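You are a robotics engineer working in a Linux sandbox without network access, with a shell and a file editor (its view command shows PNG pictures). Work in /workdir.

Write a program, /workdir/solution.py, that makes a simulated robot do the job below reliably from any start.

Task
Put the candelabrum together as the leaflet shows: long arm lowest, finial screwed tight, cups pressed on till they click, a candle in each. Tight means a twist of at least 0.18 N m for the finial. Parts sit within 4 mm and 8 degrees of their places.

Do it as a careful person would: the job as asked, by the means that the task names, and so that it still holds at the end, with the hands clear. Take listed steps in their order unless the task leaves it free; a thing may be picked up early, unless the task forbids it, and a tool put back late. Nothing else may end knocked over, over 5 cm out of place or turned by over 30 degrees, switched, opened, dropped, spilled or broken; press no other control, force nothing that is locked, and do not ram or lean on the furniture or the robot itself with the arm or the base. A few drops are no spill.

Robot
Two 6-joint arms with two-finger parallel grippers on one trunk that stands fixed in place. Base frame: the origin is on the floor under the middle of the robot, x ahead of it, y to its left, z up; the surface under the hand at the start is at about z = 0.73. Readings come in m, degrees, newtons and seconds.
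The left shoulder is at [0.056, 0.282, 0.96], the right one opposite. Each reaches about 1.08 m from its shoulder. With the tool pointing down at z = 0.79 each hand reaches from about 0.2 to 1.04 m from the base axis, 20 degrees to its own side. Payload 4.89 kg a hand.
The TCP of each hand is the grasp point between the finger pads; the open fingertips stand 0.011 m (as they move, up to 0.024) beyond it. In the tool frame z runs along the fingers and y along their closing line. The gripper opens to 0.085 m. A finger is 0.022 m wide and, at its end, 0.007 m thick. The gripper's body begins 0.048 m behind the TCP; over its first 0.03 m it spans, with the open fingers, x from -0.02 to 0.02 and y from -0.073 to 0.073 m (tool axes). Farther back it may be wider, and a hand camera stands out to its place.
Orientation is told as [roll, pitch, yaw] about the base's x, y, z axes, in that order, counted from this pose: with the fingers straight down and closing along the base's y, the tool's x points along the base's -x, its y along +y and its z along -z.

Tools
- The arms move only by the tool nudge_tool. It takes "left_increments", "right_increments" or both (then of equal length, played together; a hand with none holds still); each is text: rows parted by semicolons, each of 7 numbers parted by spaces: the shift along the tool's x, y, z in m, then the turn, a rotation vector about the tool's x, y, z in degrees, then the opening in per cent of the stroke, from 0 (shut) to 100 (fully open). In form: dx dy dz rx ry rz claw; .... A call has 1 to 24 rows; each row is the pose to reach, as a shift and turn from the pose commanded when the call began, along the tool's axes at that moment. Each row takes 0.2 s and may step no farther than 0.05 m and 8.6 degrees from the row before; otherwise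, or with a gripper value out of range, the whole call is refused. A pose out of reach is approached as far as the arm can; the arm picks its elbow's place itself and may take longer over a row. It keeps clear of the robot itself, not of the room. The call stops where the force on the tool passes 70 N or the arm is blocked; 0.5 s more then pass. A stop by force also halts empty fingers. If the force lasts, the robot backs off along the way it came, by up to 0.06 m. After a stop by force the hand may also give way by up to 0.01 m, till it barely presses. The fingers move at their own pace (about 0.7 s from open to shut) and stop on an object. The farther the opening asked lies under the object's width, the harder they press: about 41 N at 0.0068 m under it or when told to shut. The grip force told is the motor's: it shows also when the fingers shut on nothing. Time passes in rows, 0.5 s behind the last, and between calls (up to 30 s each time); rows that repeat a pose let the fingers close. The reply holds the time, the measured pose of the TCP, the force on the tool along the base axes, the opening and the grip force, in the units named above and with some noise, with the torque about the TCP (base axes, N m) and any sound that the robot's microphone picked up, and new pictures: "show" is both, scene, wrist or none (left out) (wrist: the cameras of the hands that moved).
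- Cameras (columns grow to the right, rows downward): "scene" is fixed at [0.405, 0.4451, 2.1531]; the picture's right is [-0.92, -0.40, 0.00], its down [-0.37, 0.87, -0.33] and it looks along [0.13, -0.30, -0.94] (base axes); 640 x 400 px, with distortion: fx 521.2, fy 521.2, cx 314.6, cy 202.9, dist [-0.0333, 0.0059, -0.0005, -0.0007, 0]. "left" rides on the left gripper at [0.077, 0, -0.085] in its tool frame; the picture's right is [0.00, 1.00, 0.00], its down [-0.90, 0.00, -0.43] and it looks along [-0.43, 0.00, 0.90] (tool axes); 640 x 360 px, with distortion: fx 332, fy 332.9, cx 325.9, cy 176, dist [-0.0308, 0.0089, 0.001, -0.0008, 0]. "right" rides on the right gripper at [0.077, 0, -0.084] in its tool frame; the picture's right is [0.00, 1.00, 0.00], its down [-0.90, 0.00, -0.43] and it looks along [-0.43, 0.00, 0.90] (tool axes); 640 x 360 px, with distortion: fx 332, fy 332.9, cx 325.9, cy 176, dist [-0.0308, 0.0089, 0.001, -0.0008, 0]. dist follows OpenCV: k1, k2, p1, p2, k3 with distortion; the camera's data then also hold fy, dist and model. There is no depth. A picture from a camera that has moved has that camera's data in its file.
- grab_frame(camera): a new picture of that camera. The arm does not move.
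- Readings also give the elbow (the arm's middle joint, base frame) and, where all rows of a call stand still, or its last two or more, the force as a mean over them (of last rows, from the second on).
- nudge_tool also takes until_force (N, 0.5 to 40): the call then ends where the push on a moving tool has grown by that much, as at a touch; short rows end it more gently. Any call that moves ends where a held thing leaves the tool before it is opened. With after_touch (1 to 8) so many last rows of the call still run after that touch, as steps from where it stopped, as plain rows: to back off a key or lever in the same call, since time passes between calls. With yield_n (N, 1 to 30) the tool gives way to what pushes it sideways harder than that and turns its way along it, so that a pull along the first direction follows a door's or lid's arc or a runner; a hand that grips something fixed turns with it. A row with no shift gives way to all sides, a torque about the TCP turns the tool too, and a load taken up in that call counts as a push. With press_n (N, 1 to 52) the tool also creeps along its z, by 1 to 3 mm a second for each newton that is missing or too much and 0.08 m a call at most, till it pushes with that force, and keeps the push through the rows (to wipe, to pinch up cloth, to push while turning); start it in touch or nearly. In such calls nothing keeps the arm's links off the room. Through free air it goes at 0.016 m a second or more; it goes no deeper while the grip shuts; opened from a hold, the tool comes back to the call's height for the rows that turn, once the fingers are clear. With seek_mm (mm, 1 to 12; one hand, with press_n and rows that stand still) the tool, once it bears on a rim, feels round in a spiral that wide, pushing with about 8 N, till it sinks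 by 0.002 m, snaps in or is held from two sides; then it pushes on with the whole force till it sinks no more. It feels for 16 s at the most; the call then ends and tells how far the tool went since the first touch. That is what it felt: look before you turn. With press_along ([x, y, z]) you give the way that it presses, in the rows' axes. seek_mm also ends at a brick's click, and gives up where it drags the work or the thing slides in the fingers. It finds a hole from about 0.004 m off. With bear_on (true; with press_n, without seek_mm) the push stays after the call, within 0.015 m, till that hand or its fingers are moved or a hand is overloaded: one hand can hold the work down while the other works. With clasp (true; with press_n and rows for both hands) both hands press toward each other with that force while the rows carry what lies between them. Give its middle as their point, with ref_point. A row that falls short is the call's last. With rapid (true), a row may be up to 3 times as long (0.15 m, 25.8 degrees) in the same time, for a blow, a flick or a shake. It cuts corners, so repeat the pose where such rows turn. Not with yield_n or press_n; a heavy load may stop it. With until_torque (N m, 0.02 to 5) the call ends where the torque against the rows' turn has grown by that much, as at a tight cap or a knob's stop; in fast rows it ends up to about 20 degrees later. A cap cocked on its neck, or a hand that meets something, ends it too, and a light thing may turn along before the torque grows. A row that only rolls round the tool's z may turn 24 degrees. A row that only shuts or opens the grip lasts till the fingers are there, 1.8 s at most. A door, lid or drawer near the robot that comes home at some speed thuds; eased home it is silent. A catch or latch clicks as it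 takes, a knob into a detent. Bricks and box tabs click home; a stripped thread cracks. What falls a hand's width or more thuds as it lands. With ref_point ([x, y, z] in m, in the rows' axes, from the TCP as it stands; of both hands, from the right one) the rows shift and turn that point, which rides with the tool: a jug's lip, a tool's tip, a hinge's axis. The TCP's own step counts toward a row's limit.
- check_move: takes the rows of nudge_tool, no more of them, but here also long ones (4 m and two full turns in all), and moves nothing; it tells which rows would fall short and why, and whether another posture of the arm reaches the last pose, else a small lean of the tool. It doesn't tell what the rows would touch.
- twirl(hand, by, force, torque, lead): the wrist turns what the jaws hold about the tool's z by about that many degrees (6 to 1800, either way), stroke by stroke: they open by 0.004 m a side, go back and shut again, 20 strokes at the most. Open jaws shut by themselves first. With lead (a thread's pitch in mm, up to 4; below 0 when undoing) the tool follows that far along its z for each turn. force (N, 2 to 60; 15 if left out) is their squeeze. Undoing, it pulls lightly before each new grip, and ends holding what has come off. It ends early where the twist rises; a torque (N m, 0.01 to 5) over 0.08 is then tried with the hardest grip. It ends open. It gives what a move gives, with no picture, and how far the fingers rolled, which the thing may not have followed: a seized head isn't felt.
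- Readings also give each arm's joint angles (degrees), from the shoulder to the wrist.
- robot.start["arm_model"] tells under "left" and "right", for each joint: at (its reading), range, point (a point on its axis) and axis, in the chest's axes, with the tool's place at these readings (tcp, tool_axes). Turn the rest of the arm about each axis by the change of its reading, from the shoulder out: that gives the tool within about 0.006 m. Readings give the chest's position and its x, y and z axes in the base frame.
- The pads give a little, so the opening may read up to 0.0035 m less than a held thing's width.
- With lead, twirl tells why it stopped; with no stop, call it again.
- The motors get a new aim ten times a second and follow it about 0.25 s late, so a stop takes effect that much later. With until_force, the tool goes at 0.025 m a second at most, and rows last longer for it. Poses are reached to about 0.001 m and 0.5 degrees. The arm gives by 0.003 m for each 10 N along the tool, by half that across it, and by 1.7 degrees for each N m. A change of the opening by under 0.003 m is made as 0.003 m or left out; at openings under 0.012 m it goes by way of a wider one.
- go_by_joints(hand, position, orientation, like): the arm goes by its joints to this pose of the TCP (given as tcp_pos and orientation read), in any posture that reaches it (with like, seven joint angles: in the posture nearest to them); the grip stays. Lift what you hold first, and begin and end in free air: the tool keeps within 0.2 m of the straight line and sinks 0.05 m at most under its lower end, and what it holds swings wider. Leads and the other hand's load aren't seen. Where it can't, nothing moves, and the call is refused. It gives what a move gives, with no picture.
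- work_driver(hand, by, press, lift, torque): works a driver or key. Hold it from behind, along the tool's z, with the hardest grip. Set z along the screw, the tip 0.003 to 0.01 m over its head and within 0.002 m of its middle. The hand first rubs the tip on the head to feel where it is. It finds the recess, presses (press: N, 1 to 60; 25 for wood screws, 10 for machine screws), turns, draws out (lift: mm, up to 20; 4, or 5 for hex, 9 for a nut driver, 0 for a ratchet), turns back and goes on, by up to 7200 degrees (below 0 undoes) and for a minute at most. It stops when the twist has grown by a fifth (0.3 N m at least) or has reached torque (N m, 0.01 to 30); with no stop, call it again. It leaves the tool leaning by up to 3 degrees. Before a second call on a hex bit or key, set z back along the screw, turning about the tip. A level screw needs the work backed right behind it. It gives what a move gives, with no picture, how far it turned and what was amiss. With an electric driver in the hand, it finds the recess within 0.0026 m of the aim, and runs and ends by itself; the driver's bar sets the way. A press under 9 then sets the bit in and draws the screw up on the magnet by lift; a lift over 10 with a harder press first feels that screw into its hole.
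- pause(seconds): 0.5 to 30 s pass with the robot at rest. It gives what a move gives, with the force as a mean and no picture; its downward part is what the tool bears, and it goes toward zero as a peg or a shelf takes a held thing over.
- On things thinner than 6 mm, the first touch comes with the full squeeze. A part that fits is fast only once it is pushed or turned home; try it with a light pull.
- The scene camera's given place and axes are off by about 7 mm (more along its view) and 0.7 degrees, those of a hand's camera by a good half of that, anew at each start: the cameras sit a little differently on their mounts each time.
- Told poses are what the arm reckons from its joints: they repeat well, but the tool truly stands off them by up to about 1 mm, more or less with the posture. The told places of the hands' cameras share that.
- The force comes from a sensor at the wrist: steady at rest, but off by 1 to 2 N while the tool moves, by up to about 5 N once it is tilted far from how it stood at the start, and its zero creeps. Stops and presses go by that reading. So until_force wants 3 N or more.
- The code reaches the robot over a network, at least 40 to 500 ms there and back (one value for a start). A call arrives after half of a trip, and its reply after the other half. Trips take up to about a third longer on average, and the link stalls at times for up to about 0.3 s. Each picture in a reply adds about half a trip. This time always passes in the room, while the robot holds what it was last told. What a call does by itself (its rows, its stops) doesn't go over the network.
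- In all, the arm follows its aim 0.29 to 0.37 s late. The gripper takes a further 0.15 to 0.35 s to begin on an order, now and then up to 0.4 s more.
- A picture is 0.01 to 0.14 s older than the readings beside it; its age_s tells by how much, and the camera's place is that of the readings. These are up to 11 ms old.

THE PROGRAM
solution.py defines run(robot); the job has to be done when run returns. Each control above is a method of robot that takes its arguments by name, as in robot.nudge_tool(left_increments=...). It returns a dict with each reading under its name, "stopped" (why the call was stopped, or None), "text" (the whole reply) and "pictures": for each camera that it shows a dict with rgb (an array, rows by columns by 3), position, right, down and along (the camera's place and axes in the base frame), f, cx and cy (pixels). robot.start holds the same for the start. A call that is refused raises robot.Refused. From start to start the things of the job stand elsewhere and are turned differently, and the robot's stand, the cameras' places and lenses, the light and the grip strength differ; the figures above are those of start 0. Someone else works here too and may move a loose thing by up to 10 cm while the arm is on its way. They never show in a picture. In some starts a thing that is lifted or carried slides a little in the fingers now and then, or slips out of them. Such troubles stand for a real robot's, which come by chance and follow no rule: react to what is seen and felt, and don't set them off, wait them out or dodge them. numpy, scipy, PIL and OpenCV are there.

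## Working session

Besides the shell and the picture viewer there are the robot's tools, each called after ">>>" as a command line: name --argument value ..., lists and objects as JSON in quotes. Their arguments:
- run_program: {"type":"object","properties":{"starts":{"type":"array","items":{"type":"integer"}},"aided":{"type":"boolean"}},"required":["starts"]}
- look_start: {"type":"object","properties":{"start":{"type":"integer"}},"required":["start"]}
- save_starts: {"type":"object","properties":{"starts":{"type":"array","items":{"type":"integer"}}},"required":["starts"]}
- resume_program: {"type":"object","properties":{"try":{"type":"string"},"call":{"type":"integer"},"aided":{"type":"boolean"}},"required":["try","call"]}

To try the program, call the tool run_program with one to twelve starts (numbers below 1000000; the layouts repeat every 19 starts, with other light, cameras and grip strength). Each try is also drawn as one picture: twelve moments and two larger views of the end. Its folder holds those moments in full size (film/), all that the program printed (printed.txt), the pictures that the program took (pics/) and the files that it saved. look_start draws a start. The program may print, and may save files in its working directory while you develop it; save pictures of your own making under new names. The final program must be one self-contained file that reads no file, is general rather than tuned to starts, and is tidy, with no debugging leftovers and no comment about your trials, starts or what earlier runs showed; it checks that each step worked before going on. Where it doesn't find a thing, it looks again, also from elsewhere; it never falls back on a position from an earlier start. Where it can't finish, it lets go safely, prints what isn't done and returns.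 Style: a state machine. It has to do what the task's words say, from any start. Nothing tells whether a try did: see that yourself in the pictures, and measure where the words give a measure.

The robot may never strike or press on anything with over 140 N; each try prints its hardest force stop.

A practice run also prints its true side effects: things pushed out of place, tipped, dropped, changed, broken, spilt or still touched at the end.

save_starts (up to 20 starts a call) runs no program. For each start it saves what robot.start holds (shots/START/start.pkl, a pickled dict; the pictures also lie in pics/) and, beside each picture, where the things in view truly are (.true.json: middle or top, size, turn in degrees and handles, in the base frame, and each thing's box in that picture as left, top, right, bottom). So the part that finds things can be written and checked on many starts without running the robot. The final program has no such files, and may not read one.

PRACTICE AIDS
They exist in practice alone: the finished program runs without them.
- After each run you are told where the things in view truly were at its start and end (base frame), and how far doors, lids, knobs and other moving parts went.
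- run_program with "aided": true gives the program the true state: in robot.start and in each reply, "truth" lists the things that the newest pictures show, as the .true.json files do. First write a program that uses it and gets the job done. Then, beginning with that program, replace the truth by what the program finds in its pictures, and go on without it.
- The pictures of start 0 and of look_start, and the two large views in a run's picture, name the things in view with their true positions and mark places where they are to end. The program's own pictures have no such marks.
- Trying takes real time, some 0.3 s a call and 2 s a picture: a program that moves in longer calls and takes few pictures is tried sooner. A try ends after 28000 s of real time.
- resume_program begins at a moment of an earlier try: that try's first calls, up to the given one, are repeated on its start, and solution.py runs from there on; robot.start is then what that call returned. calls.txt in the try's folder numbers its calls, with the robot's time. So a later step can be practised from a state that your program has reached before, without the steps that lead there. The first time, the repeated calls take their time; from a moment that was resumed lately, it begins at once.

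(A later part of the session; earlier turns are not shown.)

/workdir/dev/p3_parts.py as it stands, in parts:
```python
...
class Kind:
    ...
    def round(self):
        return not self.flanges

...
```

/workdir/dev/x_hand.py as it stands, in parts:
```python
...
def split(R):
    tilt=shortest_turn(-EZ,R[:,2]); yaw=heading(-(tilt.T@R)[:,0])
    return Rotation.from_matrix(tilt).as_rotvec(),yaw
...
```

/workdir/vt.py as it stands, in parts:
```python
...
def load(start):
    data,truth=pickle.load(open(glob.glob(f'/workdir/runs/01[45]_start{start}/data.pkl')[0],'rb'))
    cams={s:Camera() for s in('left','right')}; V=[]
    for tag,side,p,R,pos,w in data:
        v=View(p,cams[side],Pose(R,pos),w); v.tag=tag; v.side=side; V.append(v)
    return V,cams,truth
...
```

>>> run_program --starts '[400,401,402,403,404,405,406,407,408,409,410,411]'

```text
start 400: the program ran to its end; ended at 2605 s after 1385 calls; force stops 0; side effects: none; picture: runs/031_start400/film.png
truly, at the start (base frame, m): candelabrum foot middle [0.571, -0.087, 0.785], turned -16.0 degrees; long arm middle [0.658, 0.134, 0.761], turned -75.0 degrees; short arm middle [0.558, 0.383, 0.765], turned 95.0 degrees; drip pan middle [0.476, 0.331, 0.751], turned -88.0 degrees; dinner candle middle [0.475, -0.385, 0.788], turned -87.0 degrees; drip pan middle [0.478, 0.265, 0.751], turned -88.0 degrees; dinner candle middle [0.532, -0.382, 0.788], turned -87.0 degrees; drip pan middle [0.481, 0.2, 0.751], turned -88.0 degrees; dinner candle middle [0.589, -0.378, 0.788], turned -87.0 degrees; drip pan middle [0.484, 0.134, 0.751], turned -88.0 degrees; dinner candle middle [0.646, -0.375, 0.788], turned -87.0 degrees; finial middle [0.489, -0.222, 0.751], turned -137.0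 degrees; candle cup middle [0.451, -0.296, 0.752], turned -24.0 degrees; candle cup middle [0.503, -0.272, 0.752], turned -86.0 degrees; candle cup middle [0.625, -0.289, 0.752], turned 76.0 degrees; candle cup middle [0.752, -0.276, 0.744], turned 106.0 degrees
truly, at the end (base frame, m): candelabrum foot middle [0.571, -0.087, 0.785], turned -16.0 degrees; long arm middle [0.571, -0.087, 0.823], turned -107.0 degrees; short arm middle [0.571, -0.087, 0.842], turned -17.0 degrees; drip pan middle [0.506, -0.067, 0.861], turned -158.0 degrees; dinner candle middle [0.637, -0.106, 0.926], turned -57.0 degrees; drip pan middle [0.541, -0.187, 0.837], turned -79.0 degrees; dinner candle middle [0.602, 0.014, 0.902], turned -48.0 degrees; drip pan middle [0.601, 0.013, 0.837], turned -75.0 degrees; dinner candle middle [0.541, -0.187, 0.902], turned -67.0 degrees; drip pan middle [0.637, -0.106, 0.861], turned -75.0 degrees; dinner candle middle [0.507, -0.067, 0.926], turned -53.0 degrees; finial middle [0.571, -0.087, 0.848], turned 81.0 degrees; candle cup middle [0.506, -0.068, 0.878], turned 156.0 degrees; candle cup middle [0.602, 0.013, 0.854], turned -121.0 degrees; candle cup middle [0.541, -0.188, 0.854], turned 103.0 degrees; candle cup middle [0.637, -0.106, 0.878], turned 118.0 degrees
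Trouble in the step 'take it and lift it': the fingers shut to 0 mm, which is not the cup's width.
The candelabrum is together.

start 401: the program ran to its end; ended at 2035 s after 1328 calls; force stops 0; side effects: none; picture: runs/031_start401/film.png
truly, at the start (base frame, m): candelabrum foot middle [0.599, -0.046, 0.785], turned -173.0 degrees; long arm middle [0.726, 0.18, 0.761], turned 91.0 degrees; short arm middle [0.632, 0.212, 0.766], turned -78.0 degrees; drip pan middle [0.519, 0.308, 0.751], turned -85.0 degrees; dinner candle middle [0.535, -0.42, 0.788], turned -90.0 degrees; drip pan middle [0.525, 0.242, 0.751], turned -85.0 degrees; dinner candle middle [0.592, -0.42, 0.788], turned -90.0 degrees; drip pan middle [0.532, 0.177, 0.751], turned -85.0 degrees; dinner candle middle [0.649, -0.42, 0.788], turned -90.0 degrees; drip pan middle [0.538, 0.111, 0.751], turned -85.0 degrees; dinner candle middle [0.706, -0.42, 0.788], turned -90.0 degrees; finial middle [0.502, -0.282, 0.751], turned -8.0 degrees; candle cup middle [0.447, -0.196, 0.745], turned 141.0 degrees; candle cup middle [0.552, -0.296, 0.752], turned -127.0 degrees; candle cup middle [0.679, -0.201, 0.744], turned 74.0 degrees; candle cup middle [0.736, -0.378, 0.752], turned 141.0 degrees
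truly, at the end (base frame, m): candelabrum foot middle [0.599, -0.046, 0.785], turned -173.0 degrees; long arm middle [0.599, -0.046, 0.823], turned 98.0 degrees; short arm middle [0.599, -0.046, 0.842], turned 8.0 degrees; drip pan middle [0.585, 0.058, 0.837], turned -71.0 degrees; dinner candle middle [0.667, -0.037, 0.926], turned -48.0 degrees; drip pan middle [0.612, -0.149, 0.837], turned -79.0 degrees; dinner candle middle [0.613, -0.149, 0.902], turned -60.0 degrees; drip pan middle [0.666, -0.037, 0.861], turned -72.0 degrees; dinner candle middle [0.585, 0.058, 0.902], turned -42.0 degrees; drip pan middle [0.532, -0.055, 0.861], turned -95.0 degrees; dinner candle middle [0.532, -0.055, 0.926], turned -43.0 degrees; finial middle [0.599, -0.046, 0.848], turned -152.0 degrees; candle cup middle [0.613, -0.15, 0.854], turned 103.0 degrees; candle cup middle [0.667, -0.037, 0.878], turned -113.0 degrees; candle cup middle [0.532, -0.055, 0.878], turned -146.0 degrees; candle cup middle [0.585, 0.058, 0.854], turned 116.0 degrees
Trouble in the step 'take it and lift it': the cup slipped out of the right hand.
The candelabrum is together.

start 402: the program ran to its end; ended at 2171 s after 1256 calls; force stops 0; side effects: none; picture: runs/031_start402/film.png
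truly, at the start (base frame, m): candelabrum foot middle [0.65, -0.061, 0.785], turned -105.0 degrees; long arm middle [0.64, 0.194, 0.761], turned -91.0 degrees; short arm middle [0.565, 0.195, 0.766], turned -91.0 degrees; drip pan middle [0.482, 0.295, 0.751], turned -91.0 degrees; dinner candle middle [0.485, -0.42, 0.788], turned -90.0 degrees; drip pan middle [0.481, 0.229, 0.751], turned -91.0 degrees; dinner candle middle [0.542, -0.42, 0.788], turned -90.0 degrees; drip pan middle [0.48, 0.163, 0.751], turned -91.0 degrees; dinner candle middle [0.599, -0.42, 0.788], turned -90.0 degrees; drip pan middle [0.479, 0.097, 0.751], turned -91.0 degrees; dinner candle middle [0.656, -0.42, 0.788], turned -90.0 degrees; finial middle [0.577, -0.35, 0.751], turned -43.0 degrees; candle cup middle [0.465, -0.295, 0.752], turned 178.0 degrees; candle cup middle [0.501, -0.244, 0.752], turned 9.0 degrees; candle cup middle [0.745, -0.228, 0.744], turned -7.0 degrees; candle cup middle [0.792, -0.321, 0.744], turned -119.0 degrees
truly, at the end (base frame, m): candelabrum foot middle [0.65, -0.061, 0.785], turned -105.0 degrees; long arm middle [0.65, -0.061, 0.823], turned -105.0 degrees; short arm middle [0.65, -0.061, 0.842], turned 165.0 degrees; drip pan middle [0.676, 0.041, 0.837], turned -154.0 degrees; dinner candle middle [0.716, -0.079, 0.926], turned -52.0 degrees; drip pan middle [0.585, -0.043, 0.861], turned -88.0 degrees; dinner candle middle [0.677, 0.04, 0.902], turned -44.0 degrees; drip pan middle [0.624, -0.162, 0.837], turned -117.0 degrees; dinner candle middle [0.623, -0.162, 0.902], turned -65.0 degrees; drip pan middle [0.716, -0.079, 0.861], turned -120.0 degrees; dinner candle middle [0.585, -0.043, 0.926], turned -52.0 degrees; finial middle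 [0.65, -0.061, 0.848], turned -164.0 degrees; candle cup middle [0.624, -0.162, 0.854], turned -135.0 degrees; candle cup middle [0.585, -0.044, 0.878], turned 121.0 degrees; candle cup middle [0.677, 0.041, 0.854], turned -121.0 degrees; candle cup middle [0.716, -0.079, 0.878], turned -120.0 degrees
The candelabrum is together.

start 403: the program ran to its end; ended at 3066 s after 1944 calls; force stops 0; side effects: none; picture: runs/031_start403/film.png
truly, at the start (base frame, m): candelabrum foot middle [0.677, -0.063, 0.785], turned -22.0 degrees; long arm middle [0.807, 0.182, 0.757], turned 66.0 degrees; short arm middle [0.668, 0.21, 0.766], turned -93.0 degrees; drip pan middle [0.588, 0.312, 0.751], turned -93.0 degrees; dinner candle middle [0.585, -0.42, 0.788], turned -90.0 degrees; drip pan middle [0.585, 0.246, 0.751], turned -93.0 degrees; dinner candle middle [0.642, -0.42, 0.788], turned -90.0 degrees; drip pan middle [0.582, 0.181, 0.751], turned -93.0 degrees; dinner candle middle [0.699, -0.42, 0.788], turned -90.0 degrees; drip pan middle [0.579, 0.115, 0.751], turned -93.0 degrees; dinner candle middle [0.756, -0.42, 0.788], turned -90.0 degrees; finial middle [0.522, -0.308, 0.743], turned 138.0 degrees; candle cup middle [0.627, -0.287, 0.752], turned 100.0 degrees; candle cup middle [0.677, -0.256, 0.752], turned 67.0 degrees; candle cup middle [0.757, -0.341, 0.752], turned -29.0 degrees; candle cup middle [0.834, -0.302, 0.744], turned -174.0 degrees
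truly, at the end (base frame, m): candelabrum foot middle [0.677, -0.063, 0.785], turned -22.0 degrees; long arm middle [0.677, -0.063, 0.823], turned -112.0 degrees; short arm middle [0.677, -0.063, 0.842], turned -22.0 degrees; drip pan middle [0.716, 0.034, 0.837], turned -156.0 degrees; dinner candle middle [0.741, -0.088, 0.926], turned -54.0 degrees; drip pan middle [0.614, -0.038, 0.861], turned -94.0 degrees; dinner candle middle [0.716, 0.034, 0.902], turned -45.0 degrees; drip pan middle [0.638, -0.16, 0.837], turned -132.0 degrees; dinner candle middle [0.638, -0.16, 0.902], turned -68.0 degrees; drip pan middle [0.74, -0.088, 0.861], turned -126.0 degrees; dinner candle middle [0.614, -0.037, 0.926], turned -52.0 degrees; finial middle [0.677, -0.063, 0.848], turned -169.0 degrees; candle cup middle [0.716, 0.035, 0.854], turned 124.0 degrees; candle cup middle [0.741, -0.088, 0.878], turned 162.0 degrees; candle cup middle [0.614, -0.038, 0.878], turned 113.0 degrees; candle cup middle [0.638, -0.16, 0.854], turned -144.0 degrees
Trouble in the step 'take it and lift it': the finial slipped out of the right hand.
Trouble in the step 'bring it over its goal': the finial slipped out of the right hand.
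Trouble in the step 'take it and lift it': the finial slipped out of the right hand.
Trouble in the step 'bring it over its goal': the finial slipped out of the right hand.
Trouble in the step 'bring it over its goal': the finial slipped out of the right hand.
The candelabrum is together.

start 404: the program ran to its end; ended at 2660 s after 1615 calls; force stops 0; side effects: none; picture: runs/031_start404/film.png
truly, at the start (base frame, m): candelabrum foot middle [0.756, -0.06, 0.785], turned 117.0 degrees; long arm middle [0.905, 0.111, 0.754], turned -76.0 degrees; short arm middle [0.775, 0.178, 0.766], turned 70.0 degrees; drip pan middle [0.69, 0.302, 0.751], turned -97.0 degrees; dinner candle middle [0.685, -0.42, 0.788], turned -90.0 degrees; drip pan middle [0.682, 0.237, 0.751], turned -97.0 degrees; dinner candle middle [0.742, -0.42, 0.788], turned -90.0 degrees; drip pan middle [0.675, 0.171, 0.751], turned -97.0 degrees; dinner candle middle [0.799, -0.42, 0.788], turned -90.0 degrees; drip pan middle [0.667, 0.105, 0.751], turned -97.0 degrees; dinner candle middle [0.856, -0.42, 0.788], turned -90.0 degrees; finial middle [0.701, -0.293, 0.751], turned 92.0 degrees; candle cup middle [0.702, -0.241, 0.752], turned -15.0 degrees; candle cup middle [0.913, -0.477, 0.744], turned 166.0 degrees; candle cup middle [0.795, -0.308, 0.752], turned 136.0 degrees; candle cup middle [0.925, -0.304, 0.744], turned 126.0 degrees
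truly, at the end (base frame, m): candelabrum foot middle [0.763, -0.061, 0.785], turned 117.0 degrees; long arm middle [0.763, -0.061, 0.823], turned -62.0 degrees; short arm middle [0.763, -0.061, 0.842], turned 28.0 degrees; drip pan middle [0.714, 0.031, 0.837], turned -155.0 degrees; dinner candle middle [0.823, -0.029, 0.926], turned -110.0 degrees; drip pan middle [0.703, -0.092, 0.861], turned -161.0 degrees; dinner candle middle [0.812, -0.153, 0.902], turned -62.0 degrees; drip pan middle [0.823, -0.03, 0.861], turned -115.0 degrees; dinner candle middle [0.714, 0.032, 0.902], turned -46.0 degrees; drip pan middle [0.811, -0.153, 0.837], turned -149.0 degrees; dinner candle middle [0.703, -0.093, 0.926], turned -55.0 degrees; finial middle [0.763, -0.061, 0.848], turned 95.0 degrees; candle cup middle [0.703, -0.093, 0.878], turned 152.0 degrees; candle cup middle [0.714, 0.032, 0.854], turned 166.0 degrees; candle cup middle [0.823, -0.029, 0.878], turned -128.0 degrees; candle cup middle [0.812, -0.154, 0.854], turned 115.0 degrees
Trouble in the step 'take it and lift it': the cup slipped out of the right hand.
Trouble in the step 'lower it onto its seat': the right hand did not arrive: it fell short.
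Trouble in the step 'take it and lift it': the candle slipped out of the right hand.
The candelabrum is together.

start 405: the program ran to its end; ended at 1991 s after 1310 calls; force stops 0; side effects: none; picture: runs/031_start405/film.png
truly, at the start (base frame, m): candelabrum foot middle [0.66, -0.038, 0.785], turned 132.0 degrees; long arm middle [0.757, 0.193, 0.761], turned 79.0 degrees; short arm middle [0.671, 0.272, 0.766], turned -86.0 degrees; drip pan middle [0.611, 0.341, 0.751], turned -94.0 degrees; dinner candle middle [0.588, -0.38, 0.788], turned -88.0 degrees; drip pan middle [0.607, 0.275, 0.751], turned -94.0 degrees; dinner candle middle [0.645, -0.378, 0.788], turned -88.0 degrees; drip pan middle [0.603, 0.209, 0.751], turned -94.0 degrees; dinner candle middle [0.702, -0.375, 0.788], turned -88.0 degrees; drip pan middle [0.598, 0.143, 0.751], turned -94.0 degrees; dinner candle middle [0.759, -0.373, 0.788], turned -88.0 degrees; finial middle [0.563, -0.328, 0.751], turned -43.0 degrees; candle cup middle [0.597, -0.247, 0.752], turned -85.0 degrees; candle cup middle [0.682, -0.217, 0.752], turned -109.0 degrees; candle cup middle [0.851, -0.172, 0.744], turned 16.0 degrees; candle cup middle [0.772, -0.325, 0.752], turned -16.0 degrees
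truly, at the end (base frame, m): candelabrum foot middle [0.66, -0.038, 0.785], turned 132.0 degrees; long arm middle [0.66, -0.038, 0.823], turned -48.0 degrees; short arm middle [0.66, -0.038, 0.842], turned 42.0 degrees; drip pan middle [0.711, 0.007, 0.861], turned -162.0 degrees; dinner candle middle [0.731, -0.116, 0.902], turned -62.0 degrees; drip pan middle [0.609, -0.083, 0.861], turned -166.0 degrees; dinner candle middle [0.711, 0.007, 0.926], turned -48.0 degrees; drip pan middle [0.589, 0.04, 0.837], turned -89.0 degrees; dinner candle middle [0.61, -0.083, 0.926], turned -52.0 degrees; drip pan middle [0.731, -0.116, 0.837], turned -129.0 degrees; dinner candle middle [0.59, 0.041, 0.902], turned -58.0 degrees; finial middle [0.66, -0.038, 0.848], turned 119.0 degrees; candle cup middle [0.73, -0.116, 0.854], turned -138.0 degrees; candle cup middle [0.711, 0.007, 0.878], turned -124.0 degrees; candle cup middle [0.61, -0.083, 0.878], turned -122.0 degrees; candle cup middle [0.59, 0.04, 0.854], turned -125.0 degrees
The candelabrum is together.

start 406: the program ran to its end; ended at 2273 s after 1304 calls; force stops 0; side effects: none; picture: runs/031_start406/film.png
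truly, at the start (base frame, m): candelabrum foot middle [0.535, 0.098, 0.785], turned 99.0 degrees; long arm middle [0.684, 0.245, 0.761], turned 99.0 degrees; short arm middle [0.609, 0.461, 0.766], turned 100.0 degrees; drip pan middle [0.491, 0.462, 0.751], turned -85.0 degrees; dinner candle middle [0.485, -0.27, 0.788], turned -90.0 degrees; drip pan middle [0.496, 0.397, 0.751], turned -85.0 degrees; dinner candle middle [0.542, -0.27, 0.788], turned -90.0 degrees; drip pan middle [0.501, 0.331, 0.751], turned -85.0 degrees; dinner candle middle [0.599, -0.27, 0.788], turned -90.0 degrees; drip pan middle [0.507, 0.265, 0.751], turned -85.0 degrees; dinner candle middle [0.656, -0.27, 0.788], turned -90.0 degrees; finial middle [0.469, -0.208, 0.751], turned 100.0 degrees; candle cup middle [0.476, -0.091, 0.752], turned -145.0 degrees; candle cup middle [0.567, -0.181, 0.752], turned 20.0 degrees; candle cup middle [0.62, -0.176, 0.752], turned 151.0 degrees; candle cup middle [0.731, -0.081, 0.744], turned 163.0 degrees
truly, at the end (base frame, m): candelabrum foot middle [0.535, 0.098, 0.785], turned 99.0 degrees; long arm middle [0.535, 0.097, 0.823], turned 97.0 degrees; short arm middle [0.535, 0.097, 0.842], turned 7.0 degrees; drip pan middle [0.602, 0.106, 0.861], turned -168.0 degrees; dinner candle middle [0.602, 0.106, 0.926], turned -58.0 degrees; drip pan middle [0.548, -0.006, 0.837], turned -168.0 degrees; dinner candle middle [0.548, -0.007, 0.902], turned -72.0 degrees; drip pan middle [0.522, 0.201, 0.837], turned -59.0 degrees; dinner candle middle [0.522, 0.201, 0.902], turned -51.0 degrees; drip pan middle [0.468, 0.089, 0.861], turned -88.0 degrees; dinner candle middle [0.467, 0.089, 0.926], turned -39.0 degrees; finial middle [0.535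, 0.098, 0.848], turned 87.0 degrees; candle cup middle [0.548, -0.007, 0.854], turned 112.0 degrees; candle cup middle [0.468, 0.089, 0.878], turned 142.0 degrees; candle cup middle [0.522, 0.202, 0.854], turned 141.0 degrees; candle cup middle [0.603, 0.106, 0.878], turned 178.0 degrees
The candelabrum is together.

start 407: the program ran to its end; ended at 2066 s after 1348 calls; force stops 0; side effects: none; picture: runs/031_start407/film.png
truly, at the start (base frame, m): candelabrum foot middle [0.714, -0.079, 0.785], turned -29.0 degrees; long arm middle [0.869, 0.076, 0.753], turned 95.0 degrees; short arm middle [0.688, 0.169, 0.766], turned -89.0 degrees; drip pan middle [0.602, 0.267, 0.751], turned -89.0 degrees; dinner candle middle [0.631, -0.432, 0.788], turned -85.0 degrees; drip pan middle [0.602, 0.201, 0.751], turned -89.0 degrees; dinner candle middle [0.688, -0.427, 0.788], turned -85.0 degrees; drip pan middle [0.603, 0.135, 0.751], turned -89.0 degrees; dinner candle middle [0.744, -0.422, 0.788], turned -85.0 degrees; drip pan middle [0.604, 0.069, 0.751], turned -89.0 degrees; dinner candle middle [0.801, -0.417, 0.788], turned -85.0 degrees; finial middle [0.658, -0.316, 0.751], turned 95.0 degrees; candle cup middle [0.608, -0.288, 0.752], turned 16.0 degrees; candle cup middle [0.709, -0.267, 0.752], turned -118.0 degrees; candle cup middle [0.885, -0.24, 0.744], turned 140.0 degrees; candle cup middle [0.869, -0.392, 0.744], turned -123.0 degrees
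truly, at the end (base frame, m): candelabrum foot middle [0.714, -0.079, 0.785], turned -29.0 degrees; long arm middle [0.714, -0.079, 0.823], turned -119.0 degrees; short arm middle [0.715, -0.079, 0.842], turned -29.0 degrees; drip pan middle [0.655, -0.047, 0.861], turned -91.0 degrees; dinner candle middle [0.774, -0.111, 0.926], turned -57.0 degrees; drip pan middle [0.664, -0.171, 0.837], turned -86.0 degrees; dinner candle middle [0.764, 0.013, 0.902], turned -41.0 degrees; drip pan middle [0.764, 0.013, 0.837], turned -71.0 degrees; dinner candle middle [0.664, -0.172, 0.902], turned -58.0 degrees; drip pan middle [0.774, -0.111, 0.861], turned -129.0 degrees; dinner candle middle [0.655, -0.047, 0.926], turned -44.0 degrees; finial middle [0.714, -0.079, 0.848], turned 139.0 degrees; candle cup middle [0.764, 0.013, 0.854], turned -119.0 degrees; candle cup middle [0.774, -0.112, 0.878], turned -137.0 degrees; candle cup middle [0.664, -0.172, 0.854], turned 109.0 degrees; candle cup middle [0.655, -0.046, 0.878], turned -118.0 degrees
The candelabrum is together.

start 408: the program ran to its end; ended at 2062 s after 1312 calls; force stops 0; side effects: none; picture: runs/031_start408/film.png
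truly, at the start (base frame, m): candelabrum foot middle [0.624, 0.008, 0.785], turned 81.0 degrees; long arm middle [0.745, 0.261, 0.761], turned -110.0 degrees; short arm middle [0.643, 0.341, 0.766], turned 91.0 degrees; drip pan middle [0.574, 0.378, 0.751], turned -97.0 degrees; dinner candle middle [0.532, -0.35, 0.788], turned -88.0 degrees; drip pan middle [0.566, 0.312, 0.751], turned -97.0 degrees; dinner candle middle [0.589, -0.347, 0.788], turned -88.0 degrees; drip pan middle [0.559, 0.247, 0.751], turned -97.0 degrees; dinner candle middle [0.646, -0.345, 0.788], turned -88.0 degrees; drip pan middle [0.551, 0.181, 0.751], turned -97.0 degrees; dinner candle middle [0.702, -0.343, 0.788], turned -88.0 degrees; finial middle [0.503, -0.178, 0.751], turned 63.0 degrees; candle cup middle [0.504, -0.255, 0.752], turned 119.0 degrees; candle cup middle [0.573, -0.215, 0.752], turned 16.0 degrees; candle cup middle [0.702, -0.106, 0.744], turned -159.0 degrees; candle cup middle [0.793, -0.24, 0.744], turned -151.0 degrees
truly, at the end (base frame, m): candelabrum foot middle [0.624, 0.008, 0.785], turned 81.0 degrees; long arm middle [0.624, 0.008, 0.823], turned 80.0 degrees; short arm middle [0.624, 0.008, 0.842], turned -9.0 degrees; drip pan middle [0.691, -0.003, 0.861], turned -164.0 degrees; dinner candle middle [0.691, -0.003, 0.926], turned -53.0 degrees; drip pan middle [0.642, 0.111, 0.837], turned -163.0 degrees; dinner candle middle [0.642, 0.112, 0.902], turned -60.0 degrees; drip pan middle [0.557, 0.019, 0.861], turned -158.0 degrees; dinner candle middle [0.606, -0.095, 0.902], turned -74.0 degrees; drip pan middle [0.606, -0.096, 0.837], turned -119.0 degrees; dinner candle middle [0.557, 0.02, 0.926], turned -54.0 degrees; finial middle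 [0.624, 0.008, 0.848], turned -170.0 degrees; candle cup middle [0.691, -0.003, 0.878], turned 110.0 degrees; candle cup middle [0.557, 0.019, 0.878], turned 127.0 degrees; candle cup middle [0.642, 0.112, 0.854], turned -117.0 degrees; candle cup middle [0.606, -0.095, 0.854], turned -115.0 degrees
The candelabrum is together.

start 409: the program ran to its end; ended at 2331 s after 1470 calls; force stops 0; side effects: none; picture: runs/031_start409/film.png
truly, at the start (base frame, m): candelabrum foot middle [0.541, -0.075, 0.785], turned -138.0 degrees; long arm middle [0.663, 0.156, 0.761], turned 65.0 degrees; short arm middle [0.543, 0.168, 0.766], turned 60.0 degrees; drip pan middle [0.487, 0.326, 0.751], turned -100.0 degrees; dinner candle middle [0.485, -0.42, 0.788], turned -90.0 degrees; drip pan middle [0.476, 0.261, 0.751], turned -100.0 degrees; dinner candle middle [0.542, -0.42, 0.788], turned -90.0 degrees; drip pan middle [0.464, 0.196, 0.751], turned -100.0 degrees; dinner candle middle [0.599, -0.42, 0.788], turned -90.0 degrees; drip pan middle [0.453, 0.131, 0.751], turned -100.0 degrees; dinner candle middle [0.656, -0.42, 0.788], turned -90.0 degrees; finial middle [0.468, -0.279, 0.751], turned 1.0 degrees; candle cup middle [0.46, -0.339, 0.752], turned -15.0 degrees; candle cup middle [0.584, -0.251, 0.752], turned 31.0 degrees; candle cup middle [0.729, -0.229, 0.744], turned 152.0 degrees; candle cup middle [0.789, -0.359, 0.745], turned 15.0 degrees
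truly, at the end (base frame, m): candelabrum foot middle [0.541, -0.075, 0.785], turned -138.0 degrees; long arm middle [0.541, -0.074, 0.823], turned -49.0 degrees; short arm middle [0.541, -0.075, 0.842], turned 41.0 degrees; drip pan middle [0.592, -0.03, 0.861], turned -171.0 degrees; dinner candle middle [0.609, -0.154, 0.902], turned -55.0 degrees; drip pan middle [0.489, -0.119, 0.861], turned -178.0 degrees; dinner candle middle [0.592, -0.03, 0.926], turned -53.0 degrees; drip pan middle [0.472, 0.004, 0.837], turned -91.0 degrees; dinner candle middle [0.489, -0.12, 0.926], turned -61.0 degrees; drip pan middle [0.609, -0.154, 0.837], turned -129.0 degrees; dinner candle middle [0.472, 0.004, 0.902], turned -47.0 degrees; finial middle [0.541, -0.075, 0.848], turned 13.0 degrees; candle cup middle [0.472, 0.005, 0.854], turned -157.0 degrees; candle cup middle [0.61, -0.154, 0.854], turned 113.0 degrees; candle cup middle [0.592, -0.03, 0.878], turned 101.0 degrees; candle cup middle [0.49, -0.12, 0.878], turned 100.0 degrees
Trouble in the step 'bring it over its goal': the cup slipped out of the right hand.
Trouble in the step 'hover over a part and measure it': the cup is not where it was.
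The candelabrum is together.

start 410: the program ran to its end; ended at 2130 s after 1251 calls; force stops 0; side effects: none; picture: runs/031_start410/film.png
truly, at the start (base frame, m): candelabrum foot middle [0.806, 0.001, 0.785], turned 110.0 degrees; long arm middle [0.797, 0.258, 0.761], turned -84.0 degrees; short arm middle [0.699, 0.311, 0.766], turned -97.0 degrees; drip pan middle [0.661, 0.41, 0.751], turned -104.0 degrees; dinner candle middle [0.625, -0.339, 0.788], turned -97.0 degrees; drip pan middle [0.645, 0.346, 0.751], turned -104.0 degrees; dinner candle middle [0.682, -0.345, 0.788], turned -97.0 degrees; drip pan middle [0.629, 0.282, 0.751], turned -104.0 degrees; dinner candle middle [0.738, -0.351, 0.788], turned -97.0 degrees; drip pan middle [0.613, 0.218, 0.751], turned -104.0 degrees; dinner candle middle [0.795, -0.358, 0.788], turned -97.0 degrees; finial middle [0.66, -0.215, 0.751], turned -101.0 degrees; candle cup middle [0.768, -0.137, 0.744], turned 31.0 degrees; candle cup middle [0.667, -0.164, 0.752], turned 42.0 degrees; candle cup middle [0.895, -0.283, 0.744], turned 166.0 degrees; candle cup middle [0.883, -0.147, 0.744], turned -165.0 degrees
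truly, at the end (base frame, m): candelabrum foot middle [0.806, 0.001, 0.785], turned 110.0 degrees; long arm middle [0.806, 0.001, 0.823], turned -70.0 degrees; short arm middle [0.806, 0.001, 0.842], turned -160.0 degrees; drip pan middle [0.87, 0.024, 0.861], turned -162.0 degrees; dinner candle middle [0.87, 0.024, 0.926], turned -78.0 degrees; drip pan middle [0.77, 0.099, 0.837], turned -158.0 degrees; dinner candle middle [0.843, -0.098, 0.902], turned -79.0 degrees; drip pan middle [0.743, -0.024, 0.861], turned -141.0 degrees; dinner candle middle [0.769, 0.099, 0.902], turned -65.0 degrees; drip pan middle [0.843, -0.098, 0.837], turned -129.0 degrees; dinner candle middle [0.742, -0.023, 0.926], turned -75.0 degrees; finial middle [0.806, 0.001, 0.848], turned -110.0 degrees; candle cup middle [0.843, -0.097, 0.854], turned 40.0 degrees; candle cup middle [0.87, 0.024, 0.878], turned -114.0 degrees; candle cup middle [0.77, 0.099, 0.854], turned -34.0 degrees; candle cup middle [0.743, -0.023, 0.878], turned 110.0 degrees
The candelabrum is together.

start 411: the program ran to its end; ended at 2377 s after 1460 calls; force stops 0; side effects: none; picture: runs/031_start411/film.png
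truly, at the start (base frame, m): candelabrum foot middle [0.731, -0.057, 0.785], turned 117.0 degrees; long arm middle [0.777, 0.205, 0.761], turned 79.0 degrees; short arm middle [0.688, 0.363, 0.766], turned -93.0 degrees; drip pan middle [0.597, 0.345, 0.751], turned -88.0 degrees; dinner candle middle [0.585, -0.37, 0.788], turned -90.0 degrees; drip pan middle [0.6, 0.279, 0.751], turned -88.0 degrees; dinner candle middle [0.642, -0.37, 0.788], turned -90.0 degrees; drip pan middle [0.602, 0.213, 0.751], turned -88.0 degrees; dinner candle middle [0.699, -0.37, 0.788], turned -90.0 degrees; drip pan middle [0.604, 0.147, 0.751], turned -88.0 degrees; dinner candle middle [0.756, -0.37, 0.788], turned -90.0 degrees; finial middle [0.695, -0.201, 0.751], turned 20.0 degrees; candle cup middle [0.567, -0.233, 0.752], turned 14.0 degrees; candle cup middle [0.662, -0.254, 0.752], turned 76.0 degrees; candle cup middle [0.83, -0.24, 0.744], turned -148.0 degrees; candle cup middle [0.818, -0.338, 0.745], turned -64.0 degrees
truly, at the end (base frame, m): candelabrum foot middle [0.731, -0.057, 0.785], turned 117.0 degrees; long arm middle [0.731, -0.057, 0.823], turned -62.0 degrees; short arm middle [0.731, -0.057, 0.842], turned -152.0 degrees; drip pan middle [0.683, 0.036, 0.837], turned 179.0 degrees; dinner candle middle [0.791, -0.026, 0.926], turned -58.0 degrees; drip pan middle [0.67, -0.089, 0.861], turned 119.0 degrees; dinner candle middle [0.779, -0.151, 0.902], turned -61.0 degrees; drip pan middle [0.779, -0.151, 0.837], turned -132.0 degrees; dinner candle middle [0.682, 0.035, 0.902], turned -46.0 degrees; drip pan middle [0.79, -0.026, 0.861], turned -70.0 degrees; dinner candle middle [0.671, -0.088, 0.926], turned -78.0 degrees; finial middle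 [0.731, -0.057, 0.848], turned -127.0 degrees; candle cup middle [0.779, -0.151, 0.854], turned 104.0 degrees; candle cup middle [0.791, -0.026, 0.878], turned 109.0 degrees; candle cup middle [0.682, 0.036, 0.854], turned 117.0 degrees; candle cup middle [0.67, -0.089, 0.878], turned 45.0 degrees
Trouble in the step 'bring it over its goal': the drip pan slipped out of the left hand.
The candelabrum is together.
```

```bash
cd /workdir; ls runs/031_start403 runs/031_start403/film; ls runs/031_start403/pics | wc -l;  ls runs/031_start403/pics | head -5; ls runs/031_start403/pics | tail -3; python3 -c "
import cv2;print(cv2.imread('runs/031_start403/film.png').shape)"
```

```text
runs/031_start403:
calls.txt
film
film.png
pics
printed.txt
solution.py

runs/031_start403/film:
00_0s.png
01_71s.png
02_125s.png
03_272s.png
04_424s.png
05_756s.png
06_930s.png
07_1308s.png
08_1670s.png
09_2275s.png
10_2657s.png
11_3066s.png
674
000_left.json
000_left.png
000_right.json
000_right.png
000_scene.json
995_right.png
999_right.json
999_right.png
(1000, 1280, 3)
```

View /workdir/runs/031_start403/film.png

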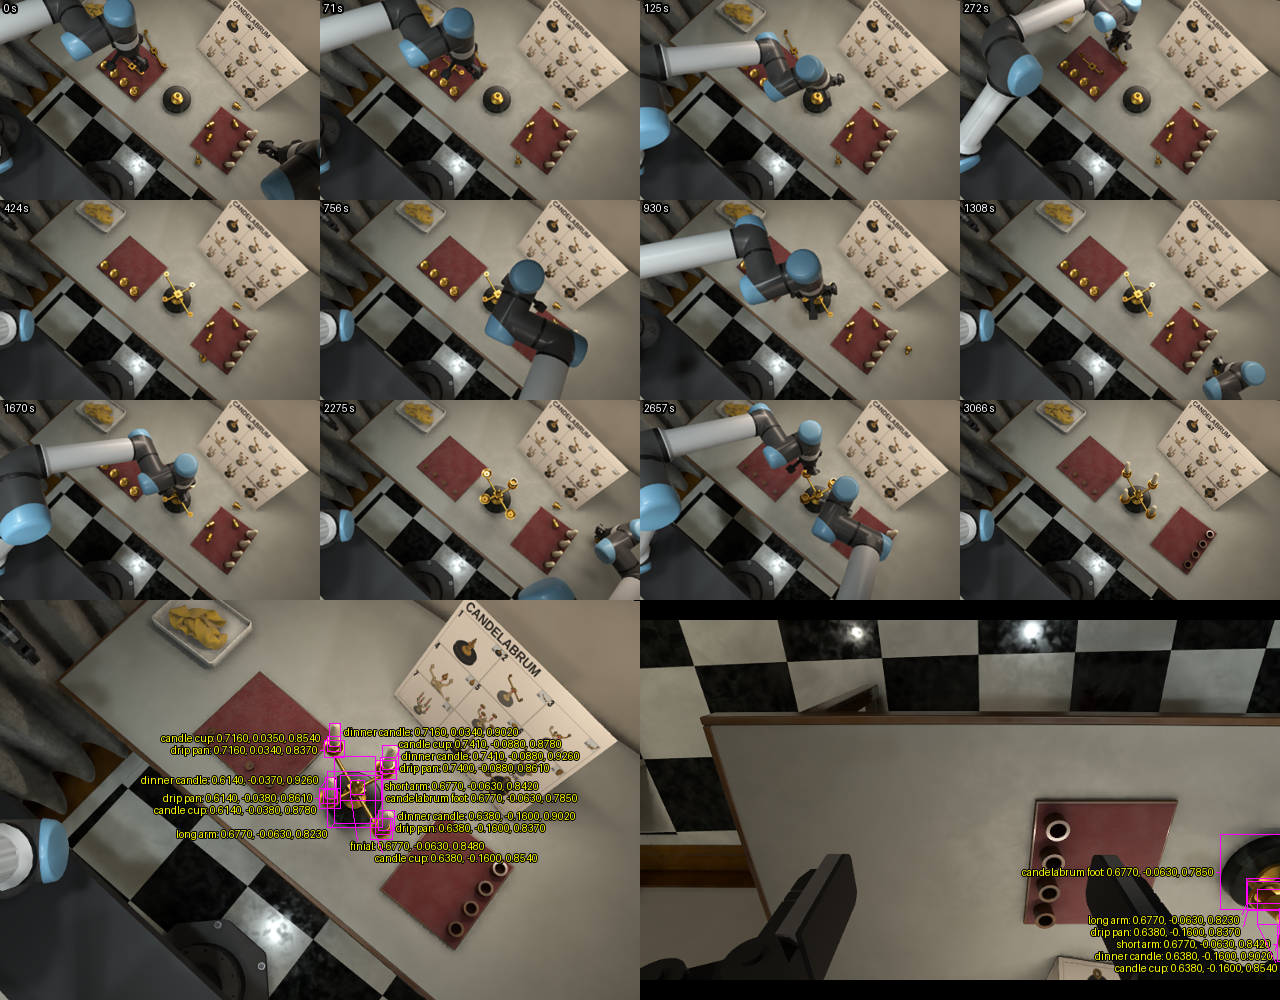

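```bash
cd /workdir && cat runs/031_start403/pics/999_right.json | head -c 600; echo; python3 - <<'EOF'
import json,glob,numpy as np
fs=sorted(glob.glob('/workdir/runs/031_start403/pics/*_right.json'),key=lambda f:int(f.split('/')[-1].split('_')[0]))
T={int(l.split()[0]):float(l.split()[1]) for l in open('/workdir/runs/031_start403/calls.txt') if l.split()[0].isdigit()}
for f in fs:
    n=int(f.split('/')[-1].split('_')[0]); d=json.load(open(f))
    if n in T and 380<T[n]<1600 and d['position'][2]<0.93: print(n,T[n],np.round(d['position'],3),np.round(d['along'],2))
EOF
```

```text
{"position": [0.604, -0.0917, 1.0175], "right": [-0.3697, 0.9292, 0.0028], "down": [0.8402, 0.333, 0.4281], "along": [0.3968, 0.1605, -0.9037], "f": 332.0, "cx": 325.9, "cy": 176.0, "fy": 332.9, "dist": [-0.0308, 0.0089, 0.001, -0.0008, 0], "model": "radial", "age_s": 0.028}
283 443.9 [ 0.637 -0.254  0.897] [-0.6  -0.64 -0.48]
286 447.6 [ 0.601 -0.22   0.852] [-0.6  -0.64 -0.48]
298 463.8 [ 0.6  -0.22  0.78] [-0.59 -0.65 -0.47]
404 642.4 [ 0.551 -0.246  0.918] [-0.08 -0.42 -0.9 ]
415 657.1 [ 0.552 -0.246  0.848] [-0.08 -0.42 -0.9 ]
420 663.8 [ 0.551 -0.246  0.918] [-0.08 -0.42 -0.9 ]
517 834.1 [ 0.552 -0.444  0.928] [ 0.14 -0.19 -0.97]
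527 848.9 [ 0.553 -0.444  0.858] [ 0.14 -0.19 -0.97]
531 852.2 [ 0.552 -0.444  0.928] [ 0.14 -0.19 -0.97]
552 879.1 [ 0.664 -0.478  0.896] [ 0.76 -0.44 -0.48]
555 881.5 [ 0.638 -0.522  0.851] [ 0.76 -0.44 -0.48]
566 895.7 [ 0.638 -0.523  0.781] [ 0.77 -0.43 -0.48]
668 1072.5 [ 0.683 -0.554  0.91 ] [ 0.4   0.15 -0.9 ]
679 1087.4 [ 0.685 -0.554  0.841] [ 0.4   0.15 -0.91]
683 1090.7 [ 0.685 -0.554  0.911] [ 0.4   0.15 -0.91]
785 1268.1 [ 0.783 -0.491  0.911] [-0.23 -0.36 -0.9 ]
799 1289.0 [ 0.784 -0.492  0.841] [-0.24 -0.36 -0.9 ]
803 1294.7 [ 0.783 -0.492  0.91 ] [-0.24 -0.36 -0.9 ]
808 1298.6 [ 0.659 -0.504  0.875] [-0.   -0.75 -0.66]
841 1341.7 [ 0.661 -0.66   0.864] [-0.    0.54 -0.84]
850 1352.6 [ 0.525 -0.51   0.86 ] [ 0.81 -0.22 -0.54]
867 1377.3 [ 0.573 -0.501  0.912] [ 0.37 -0.21 -0.9 ]
882 1394.2 [ 0.573 -0.501  0.842] [ 0.38 -0.22 -0.9 ]
886 1402.1 [ 0.572 -0.501  0.911] [ 0.38 -0.22 -0.9 ]
```

```bash
cd /workdir && cat > pm.py <<'EOF'
import sys,cv2,glob,numpy as np
run=sys.argv[1]; ims=[]
for n in sys.argv[2:]:
    f=glob.glob(f'/workdir/runs/{run}/pics/{int(n):03d}_*.png')[0]; im=cv2.imread(f)[150:360,200:450]
    im=cv2.resize(im,None,fx=1.5,fy=1.5,interpolation=cv2.INTER_CUBIC); cv2.putText(im,n,(4,18),0,0.6,(0,255,0),2); ims.append(im)
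while len(ims)%4: ims.append(ims[0]*0)
cv2.imwrite('/workdir/v/a.png',np.vstack([np.hstack(ims[i:i+4]) for i in range(0,len(ims),4)]))
EOF
python3 pm.py 031_start403 298 415 420 527 531 566 679 683 799 803 882 886; for r in 296,302 418,426 564,570 681,688; do sed -n ${r}p runs/031_start403/calls.txt | tr '\n' '|'; echo; done
```

```text
296 460.7 s nudge_tool|297 462.2 s nudge_tool|298 463.8 s nudge_tool|299 465.0 s pause|300 465.1 s grab_frame|301 467.1 s nudge_tool|302 468.2 s pause|
418 660.3 s grab_frame|419 662.6 s nudge_tool|420 663.8 s pause|421 663.9 s grab_frame|422 666.6 s nudge_tool|423 667.8 s pause|424 667.9 s grab_frame|425 669.8 s nudge_tool|426 671.0 s pause|
564 892.4 s grab_frame|565 894.5 s nudge_tool|566 895.7 s pause|567 895.8 s grab_frame|568 898.5 s nudge_tool|569 899.8 s pause|570 899.9 s grab_frame|
681 1089.3 s nudge_tool|682 1090.5 s pause|683 1090.7 s grab_frame|684 1093.8 s nudge_tool|685 1095.0 s pause|686 1095.1 s grab_frame|687 1097.9 s nudge_tool|688 1099.1 s pause|
```

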